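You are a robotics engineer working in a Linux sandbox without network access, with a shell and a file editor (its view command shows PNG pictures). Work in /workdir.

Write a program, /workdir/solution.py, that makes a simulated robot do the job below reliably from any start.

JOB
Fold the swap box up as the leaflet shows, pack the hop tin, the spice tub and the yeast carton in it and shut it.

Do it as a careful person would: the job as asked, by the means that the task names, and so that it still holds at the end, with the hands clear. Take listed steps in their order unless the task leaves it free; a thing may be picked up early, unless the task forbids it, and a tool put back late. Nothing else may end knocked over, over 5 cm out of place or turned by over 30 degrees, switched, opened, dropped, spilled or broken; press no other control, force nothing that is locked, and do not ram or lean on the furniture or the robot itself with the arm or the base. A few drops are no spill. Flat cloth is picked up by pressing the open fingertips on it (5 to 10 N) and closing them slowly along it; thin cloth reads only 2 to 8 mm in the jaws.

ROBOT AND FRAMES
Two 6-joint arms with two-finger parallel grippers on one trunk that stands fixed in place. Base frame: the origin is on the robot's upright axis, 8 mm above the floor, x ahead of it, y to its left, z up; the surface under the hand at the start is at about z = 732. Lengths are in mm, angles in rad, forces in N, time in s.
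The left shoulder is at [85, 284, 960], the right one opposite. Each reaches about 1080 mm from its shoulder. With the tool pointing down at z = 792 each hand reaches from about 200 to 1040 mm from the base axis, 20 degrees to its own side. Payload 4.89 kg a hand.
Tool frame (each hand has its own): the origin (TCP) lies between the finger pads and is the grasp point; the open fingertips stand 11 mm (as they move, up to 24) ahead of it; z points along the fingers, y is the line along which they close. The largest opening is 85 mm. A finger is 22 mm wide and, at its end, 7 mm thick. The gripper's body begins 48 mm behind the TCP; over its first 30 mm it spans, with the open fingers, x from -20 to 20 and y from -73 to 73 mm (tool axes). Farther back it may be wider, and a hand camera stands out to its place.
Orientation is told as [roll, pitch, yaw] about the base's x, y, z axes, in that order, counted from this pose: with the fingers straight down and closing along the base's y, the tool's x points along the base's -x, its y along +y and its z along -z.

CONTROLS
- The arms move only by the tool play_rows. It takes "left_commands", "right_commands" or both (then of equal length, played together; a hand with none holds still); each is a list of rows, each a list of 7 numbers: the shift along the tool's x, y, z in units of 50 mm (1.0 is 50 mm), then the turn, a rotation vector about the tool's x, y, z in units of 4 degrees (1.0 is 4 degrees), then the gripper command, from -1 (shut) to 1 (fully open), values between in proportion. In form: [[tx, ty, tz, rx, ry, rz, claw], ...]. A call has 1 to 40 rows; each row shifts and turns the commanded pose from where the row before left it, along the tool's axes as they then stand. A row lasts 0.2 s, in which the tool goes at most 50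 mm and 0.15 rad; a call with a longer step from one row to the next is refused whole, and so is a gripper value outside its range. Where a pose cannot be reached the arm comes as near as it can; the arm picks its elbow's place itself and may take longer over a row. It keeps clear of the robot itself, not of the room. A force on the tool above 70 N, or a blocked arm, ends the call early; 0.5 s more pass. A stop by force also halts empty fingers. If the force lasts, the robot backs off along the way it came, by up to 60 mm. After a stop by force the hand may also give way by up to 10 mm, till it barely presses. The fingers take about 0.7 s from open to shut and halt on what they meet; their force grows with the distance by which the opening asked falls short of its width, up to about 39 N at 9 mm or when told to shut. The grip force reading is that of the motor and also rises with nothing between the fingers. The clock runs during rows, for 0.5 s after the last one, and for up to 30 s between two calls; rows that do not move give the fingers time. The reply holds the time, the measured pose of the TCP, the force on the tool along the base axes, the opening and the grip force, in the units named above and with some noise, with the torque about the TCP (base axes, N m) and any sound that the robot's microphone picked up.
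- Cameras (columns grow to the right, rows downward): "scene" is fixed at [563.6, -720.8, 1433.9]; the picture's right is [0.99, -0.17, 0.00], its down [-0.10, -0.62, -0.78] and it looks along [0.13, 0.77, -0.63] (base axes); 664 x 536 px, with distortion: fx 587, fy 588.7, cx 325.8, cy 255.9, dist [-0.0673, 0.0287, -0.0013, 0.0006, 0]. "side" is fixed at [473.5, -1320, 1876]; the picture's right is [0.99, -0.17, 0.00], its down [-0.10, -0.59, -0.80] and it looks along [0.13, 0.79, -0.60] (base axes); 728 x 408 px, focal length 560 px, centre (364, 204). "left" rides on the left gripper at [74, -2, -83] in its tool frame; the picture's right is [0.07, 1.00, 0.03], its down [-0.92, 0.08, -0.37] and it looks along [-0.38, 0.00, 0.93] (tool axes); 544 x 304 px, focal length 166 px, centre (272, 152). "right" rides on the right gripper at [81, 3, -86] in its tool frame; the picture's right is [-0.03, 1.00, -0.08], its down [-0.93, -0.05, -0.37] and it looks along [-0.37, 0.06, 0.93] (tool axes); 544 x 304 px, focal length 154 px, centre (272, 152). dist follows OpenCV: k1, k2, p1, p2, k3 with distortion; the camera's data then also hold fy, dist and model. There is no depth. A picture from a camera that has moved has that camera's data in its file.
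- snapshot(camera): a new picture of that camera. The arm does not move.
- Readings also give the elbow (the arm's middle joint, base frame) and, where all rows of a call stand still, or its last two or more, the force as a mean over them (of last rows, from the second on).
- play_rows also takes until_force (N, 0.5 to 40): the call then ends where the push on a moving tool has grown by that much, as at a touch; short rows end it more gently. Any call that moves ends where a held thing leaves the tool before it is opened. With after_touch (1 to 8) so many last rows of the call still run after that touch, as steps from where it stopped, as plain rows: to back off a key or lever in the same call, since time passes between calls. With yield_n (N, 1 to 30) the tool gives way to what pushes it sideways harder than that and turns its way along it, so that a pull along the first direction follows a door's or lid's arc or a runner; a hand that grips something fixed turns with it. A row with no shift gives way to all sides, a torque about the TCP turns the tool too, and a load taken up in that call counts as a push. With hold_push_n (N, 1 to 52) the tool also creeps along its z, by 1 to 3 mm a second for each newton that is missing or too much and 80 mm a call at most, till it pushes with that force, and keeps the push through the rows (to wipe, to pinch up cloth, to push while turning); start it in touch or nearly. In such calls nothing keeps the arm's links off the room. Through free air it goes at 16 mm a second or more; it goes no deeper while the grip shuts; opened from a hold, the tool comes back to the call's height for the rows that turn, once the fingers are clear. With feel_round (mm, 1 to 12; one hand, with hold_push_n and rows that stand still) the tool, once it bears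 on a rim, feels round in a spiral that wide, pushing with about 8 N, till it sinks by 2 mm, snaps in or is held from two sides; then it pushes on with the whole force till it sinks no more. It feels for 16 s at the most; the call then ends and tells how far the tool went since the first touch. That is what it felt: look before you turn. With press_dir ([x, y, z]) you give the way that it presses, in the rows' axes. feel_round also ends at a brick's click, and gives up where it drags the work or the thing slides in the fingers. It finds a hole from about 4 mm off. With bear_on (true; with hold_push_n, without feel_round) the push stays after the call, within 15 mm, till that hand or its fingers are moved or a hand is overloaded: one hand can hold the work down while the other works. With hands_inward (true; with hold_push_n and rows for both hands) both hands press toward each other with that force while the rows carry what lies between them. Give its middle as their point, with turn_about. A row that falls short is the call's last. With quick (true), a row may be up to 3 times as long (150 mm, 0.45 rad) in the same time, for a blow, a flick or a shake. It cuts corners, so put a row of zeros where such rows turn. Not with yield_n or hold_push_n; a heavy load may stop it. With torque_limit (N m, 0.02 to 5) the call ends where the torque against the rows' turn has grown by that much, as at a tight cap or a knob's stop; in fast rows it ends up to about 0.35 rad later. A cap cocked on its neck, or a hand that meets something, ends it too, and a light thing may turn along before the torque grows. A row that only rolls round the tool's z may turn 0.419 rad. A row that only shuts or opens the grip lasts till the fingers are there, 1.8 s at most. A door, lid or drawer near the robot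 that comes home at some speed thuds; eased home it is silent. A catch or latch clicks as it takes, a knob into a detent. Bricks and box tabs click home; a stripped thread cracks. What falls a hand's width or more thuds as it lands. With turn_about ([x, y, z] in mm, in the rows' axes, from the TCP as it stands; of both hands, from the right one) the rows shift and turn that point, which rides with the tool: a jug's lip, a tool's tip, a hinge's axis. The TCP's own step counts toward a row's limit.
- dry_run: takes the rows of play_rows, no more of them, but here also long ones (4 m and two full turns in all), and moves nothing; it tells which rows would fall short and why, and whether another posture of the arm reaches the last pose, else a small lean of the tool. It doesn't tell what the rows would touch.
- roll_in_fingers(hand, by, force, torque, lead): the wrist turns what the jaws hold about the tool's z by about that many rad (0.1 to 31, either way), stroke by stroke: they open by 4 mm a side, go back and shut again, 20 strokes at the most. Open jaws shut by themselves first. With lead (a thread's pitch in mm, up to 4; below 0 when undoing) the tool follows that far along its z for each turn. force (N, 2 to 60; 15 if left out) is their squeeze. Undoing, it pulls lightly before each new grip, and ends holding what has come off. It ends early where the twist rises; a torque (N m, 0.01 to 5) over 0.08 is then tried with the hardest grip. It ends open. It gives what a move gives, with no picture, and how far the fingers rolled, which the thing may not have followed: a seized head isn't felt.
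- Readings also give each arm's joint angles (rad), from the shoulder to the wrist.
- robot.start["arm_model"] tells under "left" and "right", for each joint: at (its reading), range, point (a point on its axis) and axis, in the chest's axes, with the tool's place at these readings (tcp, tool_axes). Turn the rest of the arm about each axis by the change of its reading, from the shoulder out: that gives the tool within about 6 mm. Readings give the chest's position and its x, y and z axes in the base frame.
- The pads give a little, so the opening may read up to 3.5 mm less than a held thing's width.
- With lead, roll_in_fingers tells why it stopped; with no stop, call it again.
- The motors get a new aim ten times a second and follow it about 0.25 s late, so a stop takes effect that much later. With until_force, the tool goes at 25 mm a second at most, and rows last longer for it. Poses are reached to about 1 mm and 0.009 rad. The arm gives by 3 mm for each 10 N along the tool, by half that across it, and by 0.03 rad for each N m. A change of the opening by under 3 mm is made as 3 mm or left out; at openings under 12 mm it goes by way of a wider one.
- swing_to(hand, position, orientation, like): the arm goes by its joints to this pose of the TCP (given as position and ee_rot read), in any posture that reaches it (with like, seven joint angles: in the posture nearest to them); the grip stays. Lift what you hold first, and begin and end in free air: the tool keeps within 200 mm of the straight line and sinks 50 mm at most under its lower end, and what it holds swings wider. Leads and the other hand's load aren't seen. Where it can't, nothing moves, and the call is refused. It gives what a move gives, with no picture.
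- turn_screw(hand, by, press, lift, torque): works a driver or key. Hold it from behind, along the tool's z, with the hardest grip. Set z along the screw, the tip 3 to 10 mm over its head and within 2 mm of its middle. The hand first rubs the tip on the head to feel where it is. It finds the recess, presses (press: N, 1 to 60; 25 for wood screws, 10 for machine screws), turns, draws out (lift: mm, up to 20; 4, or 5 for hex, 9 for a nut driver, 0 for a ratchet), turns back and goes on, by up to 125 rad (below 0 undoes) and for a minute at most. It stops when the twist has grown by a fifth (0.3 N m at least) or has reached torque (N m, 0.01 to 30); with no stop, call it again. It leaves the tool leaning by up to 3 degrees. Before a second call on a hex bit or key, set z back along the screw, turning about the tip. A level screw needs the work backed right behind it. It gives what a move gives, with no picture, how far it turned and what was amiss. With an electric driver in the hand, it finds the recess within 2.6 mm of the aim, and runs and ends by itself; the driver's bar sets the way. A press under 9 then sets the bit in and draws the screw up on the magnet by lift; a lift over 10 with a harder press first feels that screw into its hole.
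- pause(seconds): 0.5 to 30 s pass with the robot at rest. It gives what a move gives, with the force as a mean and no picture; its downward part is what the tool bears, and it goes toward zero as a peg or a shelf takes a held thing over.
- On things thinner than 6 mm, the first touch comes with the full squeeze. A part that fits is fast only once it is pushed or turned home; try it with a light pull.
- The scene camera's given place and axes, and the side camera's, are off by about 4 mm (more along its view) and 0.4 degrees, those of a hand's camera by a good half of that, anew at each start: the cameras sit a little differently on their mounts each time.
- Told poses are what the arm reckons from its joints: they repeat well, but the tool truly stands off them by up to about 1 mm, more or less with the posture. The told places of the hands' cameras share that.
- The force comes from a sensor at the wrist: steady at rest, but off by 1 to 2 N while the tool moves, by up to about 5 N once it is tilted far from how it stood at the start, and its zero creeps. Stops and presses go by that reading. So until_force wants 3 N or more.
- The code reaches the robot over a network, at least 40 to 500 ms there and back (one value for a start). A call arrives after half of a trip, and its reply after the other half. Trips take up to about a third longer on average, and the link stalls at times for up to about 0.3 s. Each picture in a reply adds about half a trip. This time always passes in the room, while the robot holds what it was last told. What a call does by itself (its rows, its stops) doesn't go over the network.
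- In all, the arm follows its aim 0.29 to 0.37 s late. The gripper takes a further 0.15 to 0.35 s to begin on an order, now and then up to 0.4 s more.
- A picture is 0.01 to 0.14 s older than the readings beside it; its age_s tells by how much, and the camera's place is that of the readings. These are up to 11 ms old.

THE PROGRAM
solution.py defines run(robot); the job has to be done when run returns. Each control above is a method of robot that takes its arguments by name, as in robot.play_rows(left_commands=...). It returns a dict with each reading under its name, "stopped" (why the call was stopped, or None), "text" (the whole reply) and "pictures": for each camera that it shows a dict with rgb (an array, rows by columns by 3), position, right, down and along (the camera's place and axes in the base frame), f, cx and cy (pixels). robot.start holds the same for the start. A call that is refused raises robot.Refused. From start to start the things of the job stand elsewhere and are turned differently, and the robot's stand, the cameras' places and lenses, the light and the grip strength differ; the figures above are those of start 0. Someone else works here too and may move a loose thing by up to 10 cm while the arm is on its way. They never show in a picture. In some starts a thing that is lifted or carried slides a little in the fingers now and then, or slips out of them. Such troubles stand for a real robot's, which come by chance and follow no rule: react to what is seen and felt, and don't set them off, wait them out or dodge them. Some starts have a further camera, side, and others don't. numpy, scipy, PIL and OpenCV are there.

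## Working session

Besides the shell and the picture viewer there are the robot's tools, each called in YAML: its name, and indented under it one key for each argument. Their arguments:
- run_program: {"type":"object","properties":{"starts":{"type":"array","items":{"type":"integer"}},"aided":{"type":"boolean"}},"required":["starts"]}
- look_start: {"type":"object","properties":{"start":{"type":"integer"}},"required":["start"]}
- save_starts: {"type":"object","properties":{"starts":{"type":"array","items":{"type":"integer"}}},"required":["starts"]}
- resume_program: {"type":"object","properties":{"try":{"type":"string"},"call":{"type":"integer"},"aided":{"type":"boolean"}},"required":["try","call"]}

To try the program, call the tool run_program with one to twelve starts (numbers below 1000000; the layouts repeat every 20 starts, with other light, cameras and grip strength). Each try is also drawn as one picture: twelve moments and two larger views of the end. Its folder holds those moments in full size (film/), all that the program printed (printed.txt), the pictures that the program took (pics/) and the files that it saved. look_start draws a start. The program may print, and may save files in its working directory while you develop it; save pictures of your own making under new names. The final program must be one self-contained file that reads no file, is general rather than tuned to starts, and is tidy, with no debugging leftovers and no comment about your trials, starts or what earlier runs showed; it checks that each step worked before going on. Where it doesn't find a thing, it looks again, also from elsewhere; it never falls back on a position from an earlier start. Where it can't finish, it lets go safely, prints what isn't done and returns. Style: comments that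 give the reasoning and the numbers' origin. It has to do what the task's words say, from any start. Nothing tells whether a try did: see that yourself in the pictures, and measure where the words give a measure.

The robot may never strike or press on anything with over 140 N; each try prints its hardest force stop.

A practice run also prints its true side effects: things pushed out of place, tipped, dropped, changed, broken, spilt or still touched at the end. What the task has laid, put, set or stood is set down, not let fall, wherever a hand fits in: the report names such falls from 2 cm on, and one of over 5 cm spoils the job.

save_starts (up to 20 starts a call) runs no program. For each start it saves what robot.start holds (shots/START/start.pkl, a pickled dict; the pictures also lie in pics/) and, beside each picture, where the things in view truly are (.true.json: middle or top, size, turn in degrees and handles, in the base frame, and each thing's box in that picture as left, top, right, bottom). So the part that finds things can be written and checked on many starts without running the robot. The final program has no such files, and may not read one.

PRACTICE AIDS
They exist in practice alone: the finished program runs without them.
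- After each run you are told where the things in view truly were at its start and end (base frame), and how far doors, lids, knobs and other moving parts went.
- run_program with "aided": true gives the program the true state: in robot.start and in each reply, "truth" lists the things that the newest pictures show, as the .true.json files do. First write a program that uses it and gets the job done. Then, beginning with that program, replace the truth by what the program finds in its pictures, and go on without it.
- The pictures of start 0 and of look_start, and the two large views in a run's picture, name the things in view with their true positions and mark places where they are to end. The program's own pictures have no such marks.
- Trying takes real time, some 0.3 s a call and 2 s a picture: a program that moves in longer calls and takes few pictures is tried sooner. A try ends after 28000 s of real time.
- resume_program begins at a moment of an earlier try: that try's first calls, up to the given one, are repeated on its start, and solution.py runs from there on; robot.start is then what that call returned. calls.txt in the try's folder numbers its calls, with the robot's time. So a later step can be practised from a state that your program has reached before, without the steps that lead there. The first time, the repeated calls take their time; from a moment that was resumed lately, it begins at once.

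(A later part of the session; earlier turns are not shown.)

```bash
cd /workdir
mkdir -p src; cat > src/a_rig.py <<'EOF'
from collections import namedtuple

import cv2
import numpy as np
from scipy import ndimage, optimize
from scipy.spatial.transform import Rotation

HANDS = ("left", "right")
UP = np.array([0.0, 0.0, 1.0])
DOWN = np.diag([-1.0, 1.0, -1.0])  # the tool's axes at roll = pitch = yaw = 0

# A waypoint: TCP, tool axes, jaw opening, and the longest step (mm a row) on the way to it.
Way = namedtuple("Way", "p R w step")


class Unfinished(Exception):
    """A step could not be done; the text says which."""


def vec(*a):
    return np.array(a, float)


def cs(deg):
    return vec(np.cos(np.radians(deg)), np.sin(np.radians(deg)))


def angle_of(x, y):
    return np.degrees(np.arctan2(y, x))


def turn(rotvec):
    return Rotation.from_rotvec(rotvec).as_matrix()


def turn_between(R, Q):
    return Rotation.from_matrix(R.T @ Q).as_rotvec()


def ahead(w):
    """How far the fingertips stand ahead of the TCP: they swing on 57.5 mm links, 24.3 mm when shut."""
    return np.sqrt(57.5 ** 2 - (w / 2 - 5.7) ** 2) - 32.9


class Rig:
    """Both arms. Rows are steps from the commanded pose, so that pose is tracked here as `aim`."""

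    def __init__(self, robot):
        self.robot, self.last = robot, robot.start
        self.aim = {h: Way(*self.pose(h), 85.0, 0) for h in HANDS}
        self.zero = {h: np.zeros(3) for h in HANDS}
        self.heard = ""

    def pose(self, h):
        return vec(*self.last[h + "_position"]), Rotation.from_euler("xyz", self.last[h + "_ee_rot"]).as_matrix() @ DOWN

    def opening(self, h):
        return self.last[h + "_opening"]

    def force(self, h):
        return vec(*self.last[h + "_force"]) - self.zero[h]

    def tare(self, h):
        """In free air: take up the arm's last millimetre of error and the force sensor's creep."""
        p, R = self.pose(h)
        keep = np.linalg.norm(turn_between(R, self.aim[h].R)) < 0.012
        self.aim[h] = self.aim[h]._replace(p=p, R=self.aim[h].R if keep else R)
        self.zero[h] = vec(*self.last[h + "_force"])

    def steps(self, h, ways):
        """The waypoints cut into steps that each fit into one row."""
        a, out = self.aim[h], []
        for b in ways:
            rv = turn_between(a.R, b.R)
            n = int(np.ceil(max(np.linalg.norm(b.p - a.p) / b.step, np.linalg.norm(rv) / 0.12, 1)))
            out += [b._replace(p=a.p + (b.p - a.p) * t, R=a.R @ turn(rv * t)) for t in np.arange(1, n + 1) / n]
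            a = b
        return out

    def rows(self, h, steps):
        return [[float(x) for x in (*(a.R.T @ (b.p - a.p) / 50), *(turn_between(a.R, b.R) / np.radians(4)),
                                    np.clip(b.w / 42.5 - 1, -1, 1))] for a, b in zip([self.aim[h]] + steps, steps)]

    def go(self, paths, **options):
        """Play {hand: waypoints}. Returns why the robot stopped early, or None."""
        steps = {h: self.steps(h, ways) for h, ways in paths.items()}
        n = max(map(len, steps.values()))
        steps = {h: s + s[-1:] * (n - len(s)) for h, s in steps.items()}
        for i in range(0, n, 40):
            part = {h: s[i:i + 40] for h, s in steps.items()}
            self.last = self.robot.play_rows(**{h + "_commands": self.rows(h, s) for h, s in part.items()}, **options)
            self.heard += self.last["text"]
            for h, s in part.items():
                self.aim[h] = s[-1]
            if self.last["stopped"]:
                # A stop sets the commanded pose of both hands to where they are.
                for h in HANDS:
                    self.aim[h] = Way(*self.pose(h), self.aim[h].w, 0)
                return self.last["stopped"]
        return None

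    def wait(self, seconds):
        self.last = self.robot.pause(seconds=seconds)
        self.heard += self.last["text"]

EOF
cat > src/d_fold.py <<'EOF'

class Frame:
    """The box's frame: origin in the middle of the floor's card, y toward the lid, x toward the robot."""

    def __init__(self, centre, yaw):
        self.centre, self.yaw = centre, yaw
        self.axes = turn(UP * np.radians(yaw))
        self.mirrored = self.axes[0, 0] > 0
        if self.mirrored:
            self.axes[:, 0] *= -1

    def tool(self, lean=0.0, roll=0.0):
        tilt = turn(vec(-np.radians(lean), 0, 0))
        x, z = self.axes @ tilt @ vec(*cs(roll), 0), self.axes @ tilt @ -UP
        return np.array([x, np.cross(z, x), z]).T

    def at(self, tip, lean=0.0, w=0.0, step=30.0, roll=0.0):
        R = self.tool(lean, roll)
        return Way(self.centre + self.axes @ vec(*tip) - R[:, 2] * ahead(w), R, w, step)


class Job:
    def __init__(self, robot):
        self.rig = Rig(robot)

    def go(self, h, ways, **options):
        return self.rig.go({h: ways}, **options)

    def tip(self, h):
        p, R = self.rig.pose(h)
        return self.box.axes.T @ (p + R[:, 2] * ahead(self.rig.opening(h)) - self.box.centre)

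    def force(self, h):
        return self.box.axes.T @ self.rig.force(h)

    def shifted(self, h, by, step=30.0):
        aim = self.rig.aim[h]
        return aim._replace(p=aim.p + self.box.axes @ vec(*by), step=step)

    def press(self, h, want):
        for _ in range(4):
            error = self.force(h) - vec(*want)
            if np.linalg.norm(error) < 3.5:
                break
            self.go(h, [self.shifted(h, error / vec(3.2, 3.2, 2.5), 6)])
        log(self, 'press', h, '-')

    def hold(self, h, y, lean, x=0.0):
        self.go(h, [self.box.at((x, y, 90), lean), self.box.at((x, y, 12), lean)])
        self.rig.tare(h)
        self.go(h, [self.box.at((x, y, -4), lean, step=4)])

    def let_go(self, h):
        slack = self.rig.aim[h]._replace(p=self.rig.pose(h)[0], step=6)
        self.go(h, [slack, slack._replace(p=slack.p + UP * 8), slack._replace(p=slack.p + UP * 90, step=30)])
        self.rig.tare(h)

    def corner(self, hinge, out, d, z, lean=0.0, step=10.0):
        """Fingertip with its leading corner d outside a crease and z above it."""
        out = vec(*out, 0)
        c, s = cs(lean)
        half = 11.0 if out[0] else 5.7
        return self.box.at(vec(*hinge, 0) + out * (d + half * c) + UP * (z - half * s), lean * out[1], step=step)

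    def lift_edge(self, h, hinge, out, length, top, preload=8.0):
        at = lambda d, z, step: self.corner(hinge, out, d, z, step=step)
        self.go(h, [at(length + 6, 90, 30), at(length + 6, 4, 30)])
        self.rig.tare(h)
        r = length - preload
        self.go(h, [at(length + 2, -1.5, 4), at(length - 1, -3, 4), at(r, -3, 4)]
                + [at(r * cs(a)[0], (r + 2) * cs(a)[1] - 1.5, 6) for a in np.linspace(0, top, 9)])
        log(self, 'lift', h)
        held = self.force(h)[:2] @ vec(*out) > 3
        self.go(h, [at(length + 6, length * cs(top)[1] - 10, 10), at(length + 6, 2, 15)])
        return held

    def overbend(self, h, hinge, out, length, to):
        r = length - 13

        def at(a):
            c, s = cs(a)
            lean = np.clip(a - 20, 0, 33) * abs(out[1])
            if a < 90:
                return self.corner(hinge, out, length * c + 1.5 * s, max(length * s - 13, 0.5), lean)
            return self.corner(hinge, out, r * c + 1.5 * s, r * s - 1.5 * c, lean)

        self.go(h, [self.corner(hinge, out, length + 6, 2)] + [at(a) for a in np.linspace(0, to, 22)])
        log(self, 'bend', h)
        self.rig.wait(6)
        log(self, 'dwell', h)
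        bent = np.linalg.norm(self.force(h)) > 2.5
        self.go(h, [at(a)._replace(step=15) for a in np.linspace(to, 60, 8)] + [self.corner(hinge, out, 30, 90, 33 * abs(out[1]), 30)])
        log(self, 'off', h)
        return bent

    def fold_panel(self, h, holder, hinge, out, length, to, aside=0.0):
        for _ in range(3):
            self.press(holder, (-9 * out[0], -9 * out[1], 50))
            self.see(h)
            if self.lift_edge(h, hinge, out, length, 40) and self.overbend(h, (hinge[0], hinge[1] + aside), out, length, to):
                return
        raise Unfinished('panel')

    def fold_ear(self, h, sx, sy, to=150):
        def at(a, clear=0.0, z=18.0, step=12.0):
            c, s = cs(a)
            along, normal = vec(-sx * s, sy * c, 0), vec(sx * c, sy * s, 0)
            return self.box.at(vec(86.5 * sx, 78 * sy, z) + along * 42 + normal * (1.5 + clear + 11 * abs(c) + 9 * abs(s)), step=step)

        self.go(h, [at(0, 38, 90, 30), at(0, 38, step=30)] + [at(a) for a in np.linspace(0, to, 16)])
        self.rig.wait(4)
        log(self, 'ear', h)
        self.go(h, [at(a, step=20) for a in np.linspace(to, 55, 6)] + [at(55, z=90, step=30)])
        log(self, 'off', h)

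    def sides(self):
        F, K, at = self.F, self.K, self.box.at
        self.rig.go({F: [at((0, -150, 150))], K: [at((0, 120, 150), 38)]})
        self.hold(K, 15, 38)
        for sx in (1, -1):
            self.go(F, [self.box.at((0, -100, 90)), self.box.at((150 * sx, -60, 90))])
            self.fold_panel(F, K, (86.5 * sx, 17), (sx, 0), 53, 158, aside=-37)

    def ears(self):
        F, K = self.F, self.K
        self.press(K, (0, 0, 20)); self.see(F)
        for sx in (-1, 1):
            self.fold_ear(F, sx, -1)
        self.let_go(K)
        self.rig.go({K: [self.box.at((0, 130, 100))], F: [self.box.at((0, -60, 100), -38)]})
        self.hold(F, 5, -30); self.see(K)
        for sx in (-1, 1):
            self.fold_ear(K, sx, 1)
        for sx in (1, -1):
            at = lambda d, z, step: self.corner((86.5 * sx, 50), (sx, 0), d, z, step=step)
            self.go(K, [self.box.at((60 * sx, 110, 90)), at(25, 90, 30), at(25, 40, 30), at(-1, 40, 8), at(25, 40, 8), at(25, 90, 30), self.box.at((60 * sx, 110, 90))])
        log(self, 'nudged', K)
        self.let_go(F)
        self.rig.go({F: [self.box.at((0, -150, 100))], K: [self.box.at((0, 60, 100), 38)]})

    def front_up(self):
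        F, K = self.F, self.K
        self.hold(K, 55, 38)
        self.press(K, (0, 6, 45)); self.see(F)
        at = lambda d, z, lean=0, step=6: self.corner((0, -81.5), (0, -1), d, z, lean, step)
        arc = lambda a, step: at(*((100 - a / 25) * cs(a)), step=step)
        if not self.lift_edge(F, (0, -134.5), (0, -1), 56.5, 36, 6.0):
            raise Unfinished('front lift')
        self.go(F, [at(115, -2), at(108, -2), at(105, 12), at(97, 28)] + [arc(a, 7) for a in range(22, 100, 4)])
        log(self, 'arc', F)
        self.go(F, [arc(a, 20) for a in range(90, 30, -10)] + [at(120, 50, 0, 20), at(120, 20, 30, 20), at(68, 30, 30, 10), at(28, 42, 30), at(2, 42, 30)])
        self.rig.wait(6)
        log(self, 'up', F)

    def roll_over(self):
        F = self.F

        def at(y, z, lean, w, step=5):
            """The inner finger's pad edge at (y, z)."""
            return self.box.at((0, y - w / 2 * cs(lean)[0], z - w / 2 * cs(lean)[1]), -lean, w, step)

        self.go(F, [at(-88.5, 80, 30, 0, 10)] + [at(-88.5, 80, 30, w) for w in (10, 20, 30, 40, 40)]
                + [at(-77, 78.5, 28, 40), at(-67, 74, 25, 40)])
        log(self, 'over', F)
        self.go(F, [at(-59, 66, 20, 40), at(-54, 56, 15, 40)])
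        log(self, 'flat', F)
        self.go(F, [at(-52, 44, 8, 37), at(-56, 34, 0, 30)])
        log(self, 'down', F)
        if self.force(F)[2] > 14: raise Unfinished('jam')
        self.go(F, [at(-83.5 + w, z, 0, w) for w, z in ((26, 30), (22, 27), (18, 25), (14, 24), (14, 24))])
        log(self, 'in', F)
        self.go(F, [self.box.at((0, -78, 23), w=4)] * 4)
        log(self, 'shut', F)
        self.go(F, [self.box.at((0, -78, 23), w=30)] * 4)
        self.go(F, [self.box.at((0, -78, 100), w=30)])
        log(self, 'open', F)

    def wings(self):
        F, K = self.F, self.K
        self.let_go(K)
        self.go(K, [self.box.at((0, 340, 100))])
        self.hold(F, 222, -38)
        for sx in (1, -1):
            self.go(K, [self.box.at((0, 330, 90)), self.box.at((140 * sx, 290, 90))])
            self.fold_panel(K, F, (82 * sx, 220), (sx, 0), 44, WING, aside=25)

    def flap(self):
        self.go(self.K, [self.box.at((-100, 340, 90)), self.box.at((0, 345, 90))])
        self.fold_panel(self.K, self.F, (0, 287.7), (0, 1), 45, FLAP)
EOF
cat > src/y_dev.py <<'EOF'

import builtins, time
np.set_printoptions(precision=1, suppress=True, linewidth=200)
def print(*a):
    with open('log.txt', 'a') as f: builtins.print(*a, file=f)
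TRUTH = {}; SHOWN = {}
class Spy:
    def __init__(s, robot): s.r = robot; s.start = robot.start; s.Refused = robot.Refused; s.n = 0; s.note(robot.start)
    def note(s, rep):
        tr = rep.get('truth') or []
        if isinstance(tr, dict): tr = tr.get('things', [])
        for t in tr: TRUTH[t['name']] = t
    def __getattr__(s, name):
        def f(**kw):
            rep = getattr(s.r, name)(**kw); s.note(rep); s.n += 1
            if name in ('play_rows', 'pause'):
                for l in rep['text'].split('\n'):
                    if l and not l.startswith(('left_', 'right_', 'chest', 'time')) and 'mean' not in l: print('   >>', l[:150])
            return rep
        return f
def log(job, tag, h, *extra):
    b = TRUTH.get('swap box'); out = []
    for n, t in sorted(TRUTH.items()):
        if 'now' in t and n.startswith('swap') and abs(t['now'] - SHOWN.get(n, 0)) >= 1.5:
            SHOWN[n] = t['now']; out.append('%s=%.0f' % (''.join(w[0] for w in n[9:].split()), t['now']))
    if b:
        d = job.box.axes.T @ (vec(*b['centre']) - job.box.centre); dy = (b['yaw'] - job.box.yaw + 180) % 360 - 180
        if np.abs(d).max() > 1.4 or abs(dy) > 0.9 or b['tilt']: out.append('BOX %s %.1f t%s' % (d, dy, b['tilt']))
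    w = job.rig.opening(h)
    print('%.0fs' % job.rig.last['time_s'], tag, job.tip(h), 'F', job.force(h), *(['w%.1f/%.0f' % (w, job.rig.last[h + '_grip_force'])] if w > 1 else []), *out, *extra)
EOF
cat > src/z_aided.py <<'EOF'

def see(self, *cams):
    for c in cams: self.rig.robot.snapshot(camera=c)
    b = TRUTH['swap box']; self.box = Frame(vec(*b['centre'][:2], Z or b['centre'][2]), b['yaw'])
    self.F, self.K = ('right', 'left') if self.box.mirrored else ('left', 'right')
Job.see = see
def run(robot):
    job = Job(Spy(robot)); job.see('scene')
    try:
        for s in STAGES:
            print('==', s, 't=%.1f' % job.rig.last['time_s']); getattr(job, s)()
    except Unfinished as e: print('UNFINISHED', e)
    job.see('left', 'right', 'scene'); log(job, 'end', job.F)
EOF
cat > mk.sh <<'EOF'
#!/bin/bash
# usage: mk.sh 'python settings'
cat src/a_rig.py src/d_fold.py src/e_*.py src/y_dev.py src/z_aided.py > solution.py 2>/dev/null; echo "$1" >> solution.py; python3 -m py_compile solution.py
EOF
cat > lg.sh <<'EOF'
#!/bin/bash
for d in $(ls -d /workdir/runs/*|tail -${1:-1}); do echo $d; cat $d/log.txt; tail -5 $d/printed.txt; done
EOF
chmod +x mk.sh lg.sh; ./mk.sh "Z=750.8; WING=165; FLAP=170; STAGES='sides ears front_up roll_over'.split()"
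```

```text
(no output)
```

run_program:
  starts: [23]
  aided: true

```text
start 23: the program ran to its end; ended at 156 s after 61 calls; force stops 0; side effects: hb swap box is still touched; picture: runs/027_start23/film.png
truly, at the start (base frame, mm): swap box middle [568.0, 27.0, 751.0], turned -160.0 degrees; hop tin middle [487.0, 363.0, 760.0], turned 44.0 degrees; swap box inside top [568.0, 25.0, 753.0], turned -160.0 degrees; spice tub middle [503.0, -379.0, 760.0], turned 165.0 degrees; yeast carton middle [632.0, 408.0, 760.0], turned -14.0 degrees; swap box right back ear middle [499.0, -113.0, 751.0], turned to 0.0 degrees (shut 90.0, open 0.0); swap box right lid wing middle [546.0, -210.0, 751.0], turned to 0.0 degrees (shut 90.0, open 0.0); swap box back wall middle [605.0, -75.0, 751.0], turned to -0.0 degrees (shut 90.0, open 0.0); swap box lid middle [641.0, -171.0, 751.0], turned to 0.0 degrees (shut 90.0, open 0.0); swap box right side middle [462.0, -12.0, 751.0], turned to -0.0 degrees (shut 90.0, open 0.0); swap box inner wall middle [510.0, 184.0, 751.0], turned to -0.0 degrees (shut 90.0, open 0.0); swap box wall top middle [520.0, 157.0, 751.0], turned to -0.0 degrees (shut 90.0, open 0.0); swap box lid flap middle [675.0, -263.0, 751.0], turned to 0.0 degrees (shut 90.0, open 0.0); swap box left back ear middle [711.0, -35.0, 751.0], turned to 0.0 degrees (shut 90.0, open 0.0); swap box left lid wing middle [738.0, -139.0, 751.0], turned to 0.0 degrees (shut 90.0, open 0.0); marmalade jar middle [679.0, 524.0, 804.0], turned -156.0 degrees
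truly, at the end (base frame, mm): swap box middle [568.0, 27.0, 751.0], turned -160.0 degrees; hop tin middle [487.0, 363.0, 760.0], turned 44.0 degrees; swap box inside top [568.0, 26.0, 753.0], turned -160.0 degrees; spice tub middle [503.0, -379.0, 760.0], turned 165.0 degrees; yeast carton middle [632.0, 408.0, 760.0], turned -14.0 degrees; swap box inner wall middle [510.0, 184.0, 751.0], turned to -0.0 degrees (shut 90.0, open 0.0); swap box back wall middle [605.0, -74.0, 751.0], turned to 0.0 degrees (shut 90.0, open 0.0); swap box right back ear middle [542.0, -68.0, 778.0], turned to 85.1 degrees (shut 90.0, open 0.0); swap box left back ear middle [651.0, -29.0, 779.0], turned to 84.4 degrees (shut 90.0, open 0.0); swap box wall top middle [520.0, 157.0, 751.0], turned to 0.0 degrees (shut 90.0, open 0.0); swap box front wall middle [530.0, 129.0, 751.0], turned to -0.0 degrees (shut 90.0, open 0.0); swap box right side middle [487.0, -3.0, 778.0], turned to 90.1 degrees (shut 90.0, open 0.0); swap box left side middle [650.0, 58.0, 778.0], turned to 87.5 degrees (shut 90.0, open 0.0); swap box left front ear middle [595.0, 123.0, 779.0], turned to 85.2 degrees (shut 90.0, open 0.0); swap box right front ear middle [486.0, 83.0, 778.0], turned to 84.5 degrees (shut 90.0, open 0.0); swap box lid middle [641.0, -171.0, 751.0], turned to -0.0 degrees (shut 90.0, open 0.0)
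truly, parts that move: swap box right back ear turns from 90 (shut) to 0 (open) degrees: 0 at the start, -51.7 to 147.1 on the way, 85.1 at the end; swap box right lid wing turns from 90 (shut) to 0 (open) degrees: 0 at the start, 0 to 0 on the way, 0 at the end; swap box back wall turns from 90 (shut) to 0 (open) degrees: -0 at the start, -0 to -0 on the way, 0 at the end; swap box lid turns from 90 (shut) to 0 (open) degrees: 0 at the start, 0 to 0 on the way, -0 at the end; swap box right side turns from 90 (shut) to 0 (open) degrees: -0 at the start, -0 to 152.8 on the way, 90.1 at the end; swap box inner wall turns from 90 (shut) to 0 (open) degrees: -0 at the start, -0 to -0 on the way, -0 at the end; swap box wall top turns from 90 (shut) to 0 (open) degrees: -0 at the start, -0 to -0 on the way, 0 at the end; swap box lid flap turns from 90 (shut) to 0 (open) degrees: 0 at the start, 0 to 0 on the way, 0 at the end
```

```bash
cd /workdir; ./lg.sh
```

```text
/workdir/runs/027_start23
== sides t=0.0
   >> left joints allow a turn about the tool's z of: [3.665, -2.443]
   >> right joints allow a turn about the tool's z of: [3.316, -2.618]
   >> right joints allow a turn about the tool's z of: [3.142, -2.793]
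   >> right joints allow a turn about the tool's z of: [3.142, -2.793]
   >> left joints allow a turn about the tool's z of: [3.84, -2.094]
   >> right joints allow a turn about the tool's z of: [3.142, -2.793]
   >> right joints allow a turn about the tool's z of: [3.142, -2.793]
   >> right joints allow a turn about the tool's z of: [3.142, -2.793]
12s press [-0.3 15.3  3.7] F [-9.3 -1.7 49.3] -
   >> left joints allow a turn about the tool's z of: [4.014, -1.92]
   >> left joints allow a turn about the tool's z of: [4.014, -1.92]
18s lift [138.9  16.6  32.1] F [21.9 -0.2 10.8] rs=39
   >> left joints allow a turn about the tool's z of: [4.014, -1.92]
   >> left joints allow a turn about the tool's z of: [3.84, -2.094]
25s bend [ 64.5 -20.7  23.9] F [13.4 -2.4 17.3] rbe=-23 rfe=-23 rs=146
32s dwell [ 62.1 -20.7  19.9] F [ 6.6 -0.1  7.6] rbe=-52 rfe=-52 rs=153
   >> left joints allow a turn about the tool's z of: [3.84, -2.094]
35s off [126.4 -20.2  90. ] F [0.9 1.  0.6] rbe=-26 rfe=-26 rs=89
   >> left joints allow a turn about the tool's z of: [3.491, -2.443]
   >> right joints allow a turn about the tool's z of: [3.142, -2.793]
   >> right joints allow a turn about the tool's z of: [3.142, -2.793]
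40s press [ 0.3 15.5  3.7] F [ 6.9  1.  50.1] -
   >> left joints allow a turn about the tool's z of: [3.665, -2.269]
   >> left joints allow a turn about the tool's z of: [3.665, -2.269]
46s lift [-137.5   17.5   33.9] F [-14.4   2.6   5.4] ls=41
   >> left joints allow a turn about the tool's z of: [3.665, -2.269]
   >> left joints allow a turn about the tool's z of: [3.665, -2.269]
54s bend [-65.1 -19.3  25.2] F [-8.5 -0.7 14.1] lbe=-18 lfe=-18 ls=144
60s dwell [-63.2 -19.3  22.3] F [-5.4 -0.4  9.6] lbe=-35 lfe=-35 ls=148
   >> left joints allow a turn about the tool's z of: [3.665, -2.269]
63s off [-126.9  -20.    90.5] F [-0.5  1.  -1.5] lbe=-16 lfe=-16 ls=87
== ears t=63.1
   >> right joints allow a turn about the tool's z of: [3.142, -2.793]
   >> right joints allow a turn about the tool's z of: [3.142, -2.793]
   >> right joints allow a turn about the tool's z of: [3.142, -2.793]
66s press [-1.  15.6  3.6] F [-0.6 -0.2 19.2] -
   >> left joints allow a turn about the tool's z of: [3.665, -2.269]
77s ear [-52.  -48.7  18.6] F [-0.1 -0.7 -0.9] lfe=147 ls=84
   >> left joints allow a turn about the tool's z of: [3.491, -2.443]
79s off [ -60.8 -114.6   89.7] F [-0.8  0.5 -1.4] lfe=85
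   >> left joints allow a turn about the tool's z of: [3.84, -2.269]
91s ear [ 52.4 -49.   18.2] F [-0.7  0.1 -0.2] rfe=146 rs=86
   >> left joints allow a turn about the tool's z of: [3.665, -2.269]
93s off [  61.3 -114.8   89.8] F [-0.5  0.2 -0.8] rfe=84
   >> right joints allow a turn about the tool's z of: [3.142, -2.793]
   >> left joints allow a turn about the tool's z of: [3.491, -2.443]
   >> right joints allow a turn about the tool's z of: [2.967, -2.967]
   >> left joints allow a turn about the tool's z of: [3.665, -2.269]
   >> left joints allow a turn about the tool's z of: [3.665, -2.269]
   >> right joints allow a turn about the tool's z of: [2.967, -3.142]
113s ear [-52.3  49.6  17.8] F [ 0.4 -1.3  0.1] lbe=146
   >> right joints allow a turn about the tool's z of: [2.967, -2.967]
115s off [-61.3 114.6  90.5] F [ 0.1 -0.8 -0.4] lbe=84
   >> right joints allow a turn about the tool's z of: [2.967, -3.142]
126s ear [52.3 49.9 17.6] F [0.  0.1 0.2] rbe=147
   >> right joints allow a turn about the tool's z of: [2.967, -2.967]
129s off [ 61.2 114.8  90.2] F [-0.3 -1.4 -0.6] rbe=85
   >> right joints allow a turn about the tool's z of: [2.967, -2.967]
   >> right joints allow a turn about the tool's z of: [2.967, -2.967]
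138s nudged [-59.5 110.4  90. ] F [ 0.2 -1.4  0.3] ls=88 rs=90
   >> left joints allow a turn about the tool's z of: [3.665, -2.269]
   >> left joints allow a turn about the tool's z of: [3.665, -2.443]
   >> right joints allow a turn about the tool's z of: [3.142, -2.793]
== front_up t=142.5
   >> right joints allow a turn about the tool's z of: [3.142, -2.793]
   >> right joints allow a turn about the tool's z of: [3.142, -2.793]
   >> right joints allow a turn about the tool's z of: [3.142, -2.793]
   >> right joints allow a turn about the tool's z of: [3.142, -2.793]
148s press [-0.6 54.7  3.5] F [-1.1  5.4 42.6] -
   >> left joints allow a turn about the tool's z of: [3.491, -2.443]
   >> left joints allow a turn about the tool's z of: [3.491, -2.443]
154s lift [  -0.7 -180.5   28.9] F [ 0.4 -0.4 -0.1]
   >> left joints allow a turn about the tool's z of: [3.491, -2.443]
UNFINISHED front lift
156s end [  -0.6 -202.1    2.2] F [-0.4  0.3  0. ]
```

```bash
cd /workdir && ls && cat mk.sh lg.sh && cat src/a_rig.py src/d_fold.py src/y_dev.py src/z_aided.py
```

```text
__pycache__
dev
geo.py
lg.sh
mk.sh
mont.py
pics
runs
shots
solution.py
src
start0
vis.py
#!/bin/bash
# usage: mk.sh 'python settings'
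cat src/a_rig.py src/d_fold.py src/e_*.py src/y_dev.py src/z_aided.py > solution.py 2>/dev/null; echo "$1" >> solution.py; python3 -m py_compile solution.py
#!/bin/bash
for d in $(ls -d /workdir/runs/*|tail -${1:-1}); do echo $d; cat $d/log.txt; tail -5 $d/printed.txt; done
from collections import namedtuple

import cv2
import numpy as np
from scipy import ndimage, optimize
from scipy.spatial.transform import Rotation

HANDS = ("left", "right")
UP = np.array([0.0, 0.0, 1.0])
DOWN = np.diag([-1.0, 1.0, -1.0])  # the tool's axes at roll = pitch = yaw = 0

# A waypoint: TCP, tool axes, jaw opening, and the longest step (mm a row) on the way to it.
Way = namedtuple("Way", "p R w step")


class Unfinished(Exception):
    """A step could not be done; the text says which."""


def vec(*a):
    return np.array(a, float)


def cs(deg):
    return vec(np.cos(np.radians(deg)), np.sin(np.radians(deg)))


def angle_of(x, y):
    return np.degrees(np.arctan2(y, x))


def turn(rotvec):
    return Rotation.from_rotvec(rotvec).as_matrix()


def turn_between(R, Q):
    return Rotation.from_matrix(R.T @ Q).as_rotvec()


def ahead(w):
    """How far the fingertips stand ahead of the TCP: they swing on 57.5 mm links, 24.3 mm when shut."""
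    return np.sqrt(57.5 ** 2 - (w / 2 - 5.7) ** 2) - 32.9


class Rig:
    """Both arms. Rows are steps from the commanded pose, so that pose is tracked here as `aim`."""

    def __init__(self, robot):
        self.robot, self.last = robot, robot.start
        self.aim = {h: Way(*self.pose(h), 85.0, 0) for h in HANDS}
        self.zero = {h: np.zeros(3) for h in HANDS}
        self.heard = ""

    def pose(self, h):
        return vec(*self.last[h + "_position"]), Rotation.from_euler("xyz", self.last[h + "_ee_rot"]).as_matrix() @ DOWN

    def opening(self, h):
        return self.last[h + "_opening"]

    def force(self, h):
        return vec(*self.last[h + "_force"]) - self.zero[h]

    def tare(self, h):
        """In free air: take up the arm's last millimetre of error and the force sensor's creep."""
        p, R = self.pose(h)
        keep = np.linalg.norm(turn_between(R, self.aim[h].R)) < 0.012
        self.aim[h] = self.aim[h]._replace(p=p, R=self.aim[h].R if keep else R)
        self.zero[h] = vec(*self.last[h + "_force"])

    def steps(self, h, ways):
        """The waypoints cut into steps that each fit into one row."""
        a, out = self.aim[h], []
        for b in ways:
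            rv = turn_between(a.R, b.R)
            n = int(np.ceil(max(np.linalg.norm(b.p - a.p) / b.step, np.linalg.norm(rv) / 0.12, 1)))
            out += [b._replace(p=a.p + (b.p - a.p) * t, R=a.R @ turn(rv * t)) for t in np.arange(1, n + 1) / n]
            a = b
        return out

    def rows(self, h, steps):
        return [[float(x) for x in (*(a.R.T @ (b.p - a.p) / 50), *(turn_between(a.R, b.R) / np.radians(4)),
                                    np.clip(b.w / 42.5 - 1, -1, 1))] for a, b in zip([self.aim[h]] + steps, steps)]

    def go(self, paths, **options):
        """Play {hand: waypoints}. Returns why the robot stopped early, or None."""
        steps = {h: self.steps(h, ways) for h, ways in paths.items()}
        n = max(map(len, steps.values()))
        steps = {h: s + s[-1:] * (n - len(s)) for h, s in steps.items()}
        for i in range(0, n, 40):
            part = {h: s[i:i + 40] for h, s in steps.items()}
            self.last = self.robot.play_rows(**{h + "_commands": self.rows(h, s) for h, s in part.items()}, **options)
            self.heard += self.last["text"]
            for h, s in part.items():
                self.aim[h] = s[-1]
            if self.last["stopped"]:
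                # A stop sets the commanded pose of both hands to where they are.
                for h in HANDS:
                    self.aim[h] = Way(*self.pose(h), self.aim[h].w, 0)
                return self.last["stopped"]
        return None

    def wait(self, seconds):
        self.last = self.robot.pause(seconds=seconds)
        self.heard += self.last["text"]


class Frame:
    """The box's frame: origin in the middle of the floor's card, y toward the lid, x toward the robot."""

    def __init__(self, centre, yaw):
        self.centre, self.yaw = centre, yaw
        self.axes = turn(UP * np.radians(yaw))
        self.mirrored = self.axes[0, 0] > 0
        if self.mirrored:
            self.axes[:, 0] *= -1

    def tool(self, lean=0.0, roll=0.0):
        tilt = turn(vec(-np.radians(lean), 0, 0))
        x, z = self.axes @ tilt @ vec(*cs(roll), 0), self.axes @ tilt @ -UP
        return np.array([x, np.cross(z, x), z]).T

    def at(self, tip, lean=0.0, w=0.0, step=30.0, roll=0.0):
        R = self.tool(lean, roll)
        return Way(self.centre + self.axes @ vec(*tip) - R[:, 2] * ahead(w), R, w, step)


class Job:
    def __init__(self, robot):
        self.rig = Rig(robot)

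    def go(self, h, ways, **options):
        return self.rig.go({h: ways}, **options)

    def tip(self, h):
        p, R = self.rig.pose(h)
        return self.box.axes.T @ (p + R[:, 2] * ahead(self.rig.opening(h)) - self.box.centre)

    def force(self, h):
        return self.box.axes.T @ self.rig.force(h)

    def shifted(self, h, by, step=30.0):
        aim = self.rig.aim[h]
        return aim._replace(p=aim.p + self.box.axes @ vec(*by), step=step)

    def press(self, h, want):
        for _ in range(4):
            error = self.force(h) - vec(*want)
            if np.linalg.norm(error) < 3.5:
                break
            self.go(h, [self.shifted(h, error / vec(3.2, 3.2, 2.5), 6)])
        log(self, 'press', h, '-')

    def hold(self, h, y, lean, x=0.0):
        self.go(h, [self.box.at((x, y, 90), lean), self.box.at((x, y, 12), lean)])
        self.rig.tare(h)
        self.go(h, [self.box.at((x, y, -4), lean, step=4)])

    def let_go(self, h):
        slack = self.rig.aim[h]._replace(p=self.rig.pose(h)[0], step=6)
        self.go(h, [slack, slack._replace(p=slack.p + UP * 8), slack._replace(p=slack.p + UP * 90, step=30)])
        self.rig.tare(h)

    def corner(self, hinge, out, d, z, lean=0.0, step=10.0):
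        """Fingertip with its leading corner d outside a crease and z above it."""
        out = vec(*out, 0)
        c, s = cs(lean)
        half = 11.0 if out[0] else 5.7
        return self.box.at(vec(*hinge, 0) + out * (d + half * c) + UP * (z - half * s), lean * out[1], step=step)

    def lift_edge(self, h, hinge, out, length, top, preload=8.0):
        at = lambda d, z, step: self.corner(hinge, out, d, z, step=step)
        self.go(h, [at(length + 6, 90, 30), at(length + 6, 4, 30)])
        self.rig.tare(h)
        r = length - preload
        self.go(h, [at(length + 2, -1.5, 4), at(length - 1, -3, 4), at(r, -3, 4)]
                + [at(r * cs(a)[0], (r + 2) * cs(a)[1] - 1.5, 6) for a in np.linspace(0, top, 9)])
        log(self, 'lift', h)
        held = self.force(h)[:2] @ vec(*out) > 3
        self.go(h, [at(length + 6, length * cs(top)[1] - 10, 10), at(length + 6, 2, 15)])
        return held

    def overbend(self, h, hinge, out, length, to):
        r = length - 13

        def at(a):
            c, s = cs(a)
            lean = np.clip(a - 20, 0, 33) * abs(out[1])
            if a < 90:
                return self.corner(hinge, out, length * c + 1.5 * s, max(length * s - 13, 0.5), lean)
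            return self.corner(hinge, out, r * c + 1.5 * s, r * s - 1.5 * c, lean)

        self.go(h, [self.corner(hinge, out, length + 6, 2)] + [at(a) for a in np.linspace(0, to, 22)])
        log(self, 'bend', h)
        self.rig.wait(6)
        log(self, 'dwell', h)
        bent = np.linalg.norm(self.force(h)) > 2.5
        self.go(h, [at(a)._replace(step=15) for a in np.linspace(to, 60, 8)] + [self.corner(hinge, out, 30, 90, 33 * abs(out[1]), 30)])
        log(self, 'off', h)
        return bent

    def fold_panel(self, h, holder, hinge, out, length, to, aside=0.0):
        for _ in range(3):
            self.press(holder, (-9 * out[0], -9 * out[1], 50))
            self.see(h)
            if self.lift_edge(h, hinge, out, length, 40) and self.overbend(h, (hinge[0], hinge[1] + aside), out, length, to):
                return
        raise Unfinished('panel')

    def fold_ear(self, h, sx, sy, to=150):
        def at(a, clear=0.0, z=18.0, step=12.0):
            c, s = cs(a)
            along, normal = vec(-sx * s, sy * c, 0), vec(sx * c, sy * s, 0)
            return self.box.at(vec(86.5 * sx, 78 * sy, z) + along * 42 + normal * (1.5 + clear + 11 * abs(c) + 9 * abs(s)), step=step)

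        self.go(h, [at(0, 38, 90, 30), at(0, 38, step=30)] + [at(a) for a in np.linspace(0, to, 16)])
        self.rig.wait(4)
        log(self, 'ear', h)
        self.go(h, [at(a, step=20) for a in np.linspace(to, 55, 6)] + [at(55, z=90, step=30)])
        log(self, 'off', h)

    def sides(self):
        F, K, at = self.F, self.K, self.box.at
        self.rig.go({F: [at((0, -150, 150))], K: [at((0, 120, 150), 38)]})
        self.hold(K, 15, 38)
        for sx in (1, -1):
            self.go(F, [self.box.at((0, -100, 90)), self.box.at((150 * sx, -60, 90))])
            self.fold_panel(F, K, (86.5 * sx, 17), (sx, 0), 53, 158, aside=-37)

    def ears(self):
        F, K = self.F, self.K
        self.press(K, (0, 0, 20)); self.see(F)
        for sx in (-1, 1):
            self.fold_ear(F, sx, -1)
        self.let_go(K)
        self.rig.go({K: [self.box.at((0, 130, 100))], F: [self.box.at((0, -60, 100), -38)]})
        self.hold(F, 5, -30); self.see(K)
        for sx in (-1, 1):
            self.fold_ear(K, sx, 1)
        for sx in (1, -1):
            at = lambda d, z, step: self.corner((86.5 * sx, 50), (sx, 0), d, z, step=step)
            self.go(K, [self.box.at((60 * sx, 110, 90)), at(25, 90, 30), at(25, 40, 30), at(-1, 40, 8), at(25, 40, 8), at(25, 90, 30), self.box.at((60 * sx, 110, 90))])
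        log(self, 'nudged', K)
        self.let_go(F)
        self.rig.go({F: [self.box.at((0, -150, 100))], K: [self.box.at((0, 60, 100), 38)]})

    def front_up(self):
        F, K = self.F, self.K
        self.hold(K, 55, 38)
        self.press(K, (0, 6, 45)); self.see(F)
        at = lambda d, z, lean=0, step=6: self.corner((0, -81.5), (0, -1), d, z, lean, step)
        arc = lambda a, step: at(*((100 - a / 25) * cs(a)), step=step)
        if not self.lift_edge(F, (0, -134.5), (0, -1), 56.5, 36, 6.0):
            raise Unfinished('front lift')
        self.go(F, [at(115, -2), at(108, -2), at(105, 12), at(97, 28)] + [arc(a, 7) for a in range(22, 100, 4)])
        log(self, 'arc', F)
        self.go(F, [arc(a, 20) for a in range(90, 30, -10)] + [at(120, 50, 0, 20), at(120, 20, 30, 20), at(68, 30, 30, 10), at(28, 42, 30), at(2, 42, 30)])
        self.rig.wait(6)
        log(self, 'up', F)

    def roll_over(self):
        F = self.F

        def at(y, z, lean, w, step=5):
            """The inner finger's pad edge at (y, z)."""
            return self.box.at((0, y - w / 2 * cs(lean)[0], z - w / 2 * cs(lean)[1]), -lean, w, step)

        self.go(F, [at(-88.5, 80, 30, 0, 10)] + [at(-88.5, 80, 30, w) for w in (10, 20, 30, 40, 40)]
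                + [at(-77, 78.5, 28, 40), at(-67, 74, 25, 40)])
        log(self, 'over', F)
        self.go(F, [at(-59, 66, 20, 40), at(-54, 56, 15, 40)])
        log(self, 'flat', F)
        self.go(F, [at(-52, 44, 8, 37), at(-56, 34, 0, 30)])
        log(self, 'down', F)
        if self.force(F)[2] > 14: raise Unfinished('jam')
        self.go(F, [at(-83.5 + w, z, 0, w) for w, z in ((26, 30), (22, 27), (18, 25), (14, 24), (14, 24))])
        log(self, 'in', F)
        self.go(F, [self.box.at((0, -78, 23), w=4)] * 4)
        log(self, 'shut', F)
        self.go(F, [self.box.at((0, -78, 23), w=30)] * 4)
        self.go(F, [self.box.at((0, -78, 100), w=30)])
        log(self, 'open', F)

    def wings(self):
        F, K = self.F, self.K
        self.let_go(K)
        self.go(K, [self.box.at((0, 340, 100))])
        self.hold(F, 222, -38)
        for sx in (1, -1):
            self.go(K, [self.box.at((0, 330, 90)), self.box.at((140 * sx, 290, 90))])
            self.fold_panel(K, F, (82 * sx, 220), (sx, 0), 44, WING, aside=25)

    def flap(self):
        self.go(self.K, [self.box.at((-100, 340, 90)), self.box.at((0, 345, 90))])
        self.fold_panel(self.K, self.F, (0, 287.7), (0, 1), 45, FLAP)

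import builtins, time
np.set_printoptions(precision=1, suppress=True, linewidth=200)
def print(*a):
    with open('log.txt', 'a') as f: builtins.print(*a, file=f)
TRUTH = {}; SHOWN = {}
class Spy:
    def __init__(s, robot): s.r = robot; s.start = robot.start; s.Refused = robot.Refused; s.n = 0; s.note(robot.start)
    def note(s, rep):
        tr = rep.get('truth') or []
        if isinstance(tr, dict): tr = tr.get('things', [])
        for t in tr: TRUTH[t['name']] = t
    def __getattr__(s, name):
        def f(**kw):
            rep = getattr(s.r, name)(**kw); s.note(rep); s.n += 1
            if name in ('play_rows', 'pause'):
                for l in rep['text'].split('\n'):
                    if l and not l.startswith(('left_', 'right_', 'chest', 'time')) and 'mean' not in l: print('   >>', l[:150])
            return rep
        return f
def log(job, tag, h, *extra):
    b = TRUTH.get('swap box'); out = []
    for n, t in sorted(TRUTH.items()):
        if 'now' in t and n.startswith('swap') and abs(t['now'] - SHOWN.get(n, 0)) >= 1.5:
            SHOWN[n] = t['now']; out.append('%s=%.0f' % (''.join(w[0] for w in n[9:].split()), t['now']))
    if b:
        d = job.box.axes.T @ (vec(*b['centre']) - job.box.centre); dy = (b['yaw'] - job.box.yaw + 180) % 360 - 180
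        if np.abs(d).max() > 1.4 or abs(dy) > 0.9 or b['tilt']: out.append('BOX %s %.1f t%s' % (d, dy, b['tilt']))
    w = job.rig.opening(h)
    print('%.0fs' % job.rig.last['time_s'], tag, job.tip(h), 'F', job.force(h), *(['w%.1f/%.0f' % (w, job.rig.last[h + '_grip_force'])] if w > 1 else []), *out, *extra)

def see(self, *cams):
    for c in cams: self.rig.robot.snapshot(camera=c)
    b = TRUTH['swap box']; self.box = Frame(vec(*b['centre'][:2], Z or b['centre'][2]), b['yaw'])
    self.F, self.K = ('right', 'left') if self.box.mirrored else ('left', 'right')
Job.see = see
def run(robot):
    job = Job(Spy(robot)); job.see('scene')
    try:
        for s in STAGES:
            print('==', s, 't=%.1f' % job.rig.last['time_s']); getattr(job, s)()
    except Unfinished as e: print('UNFINISHED', e)
    job.see('left', 'right', 'scene'); log(job, 'end', job.F)
```

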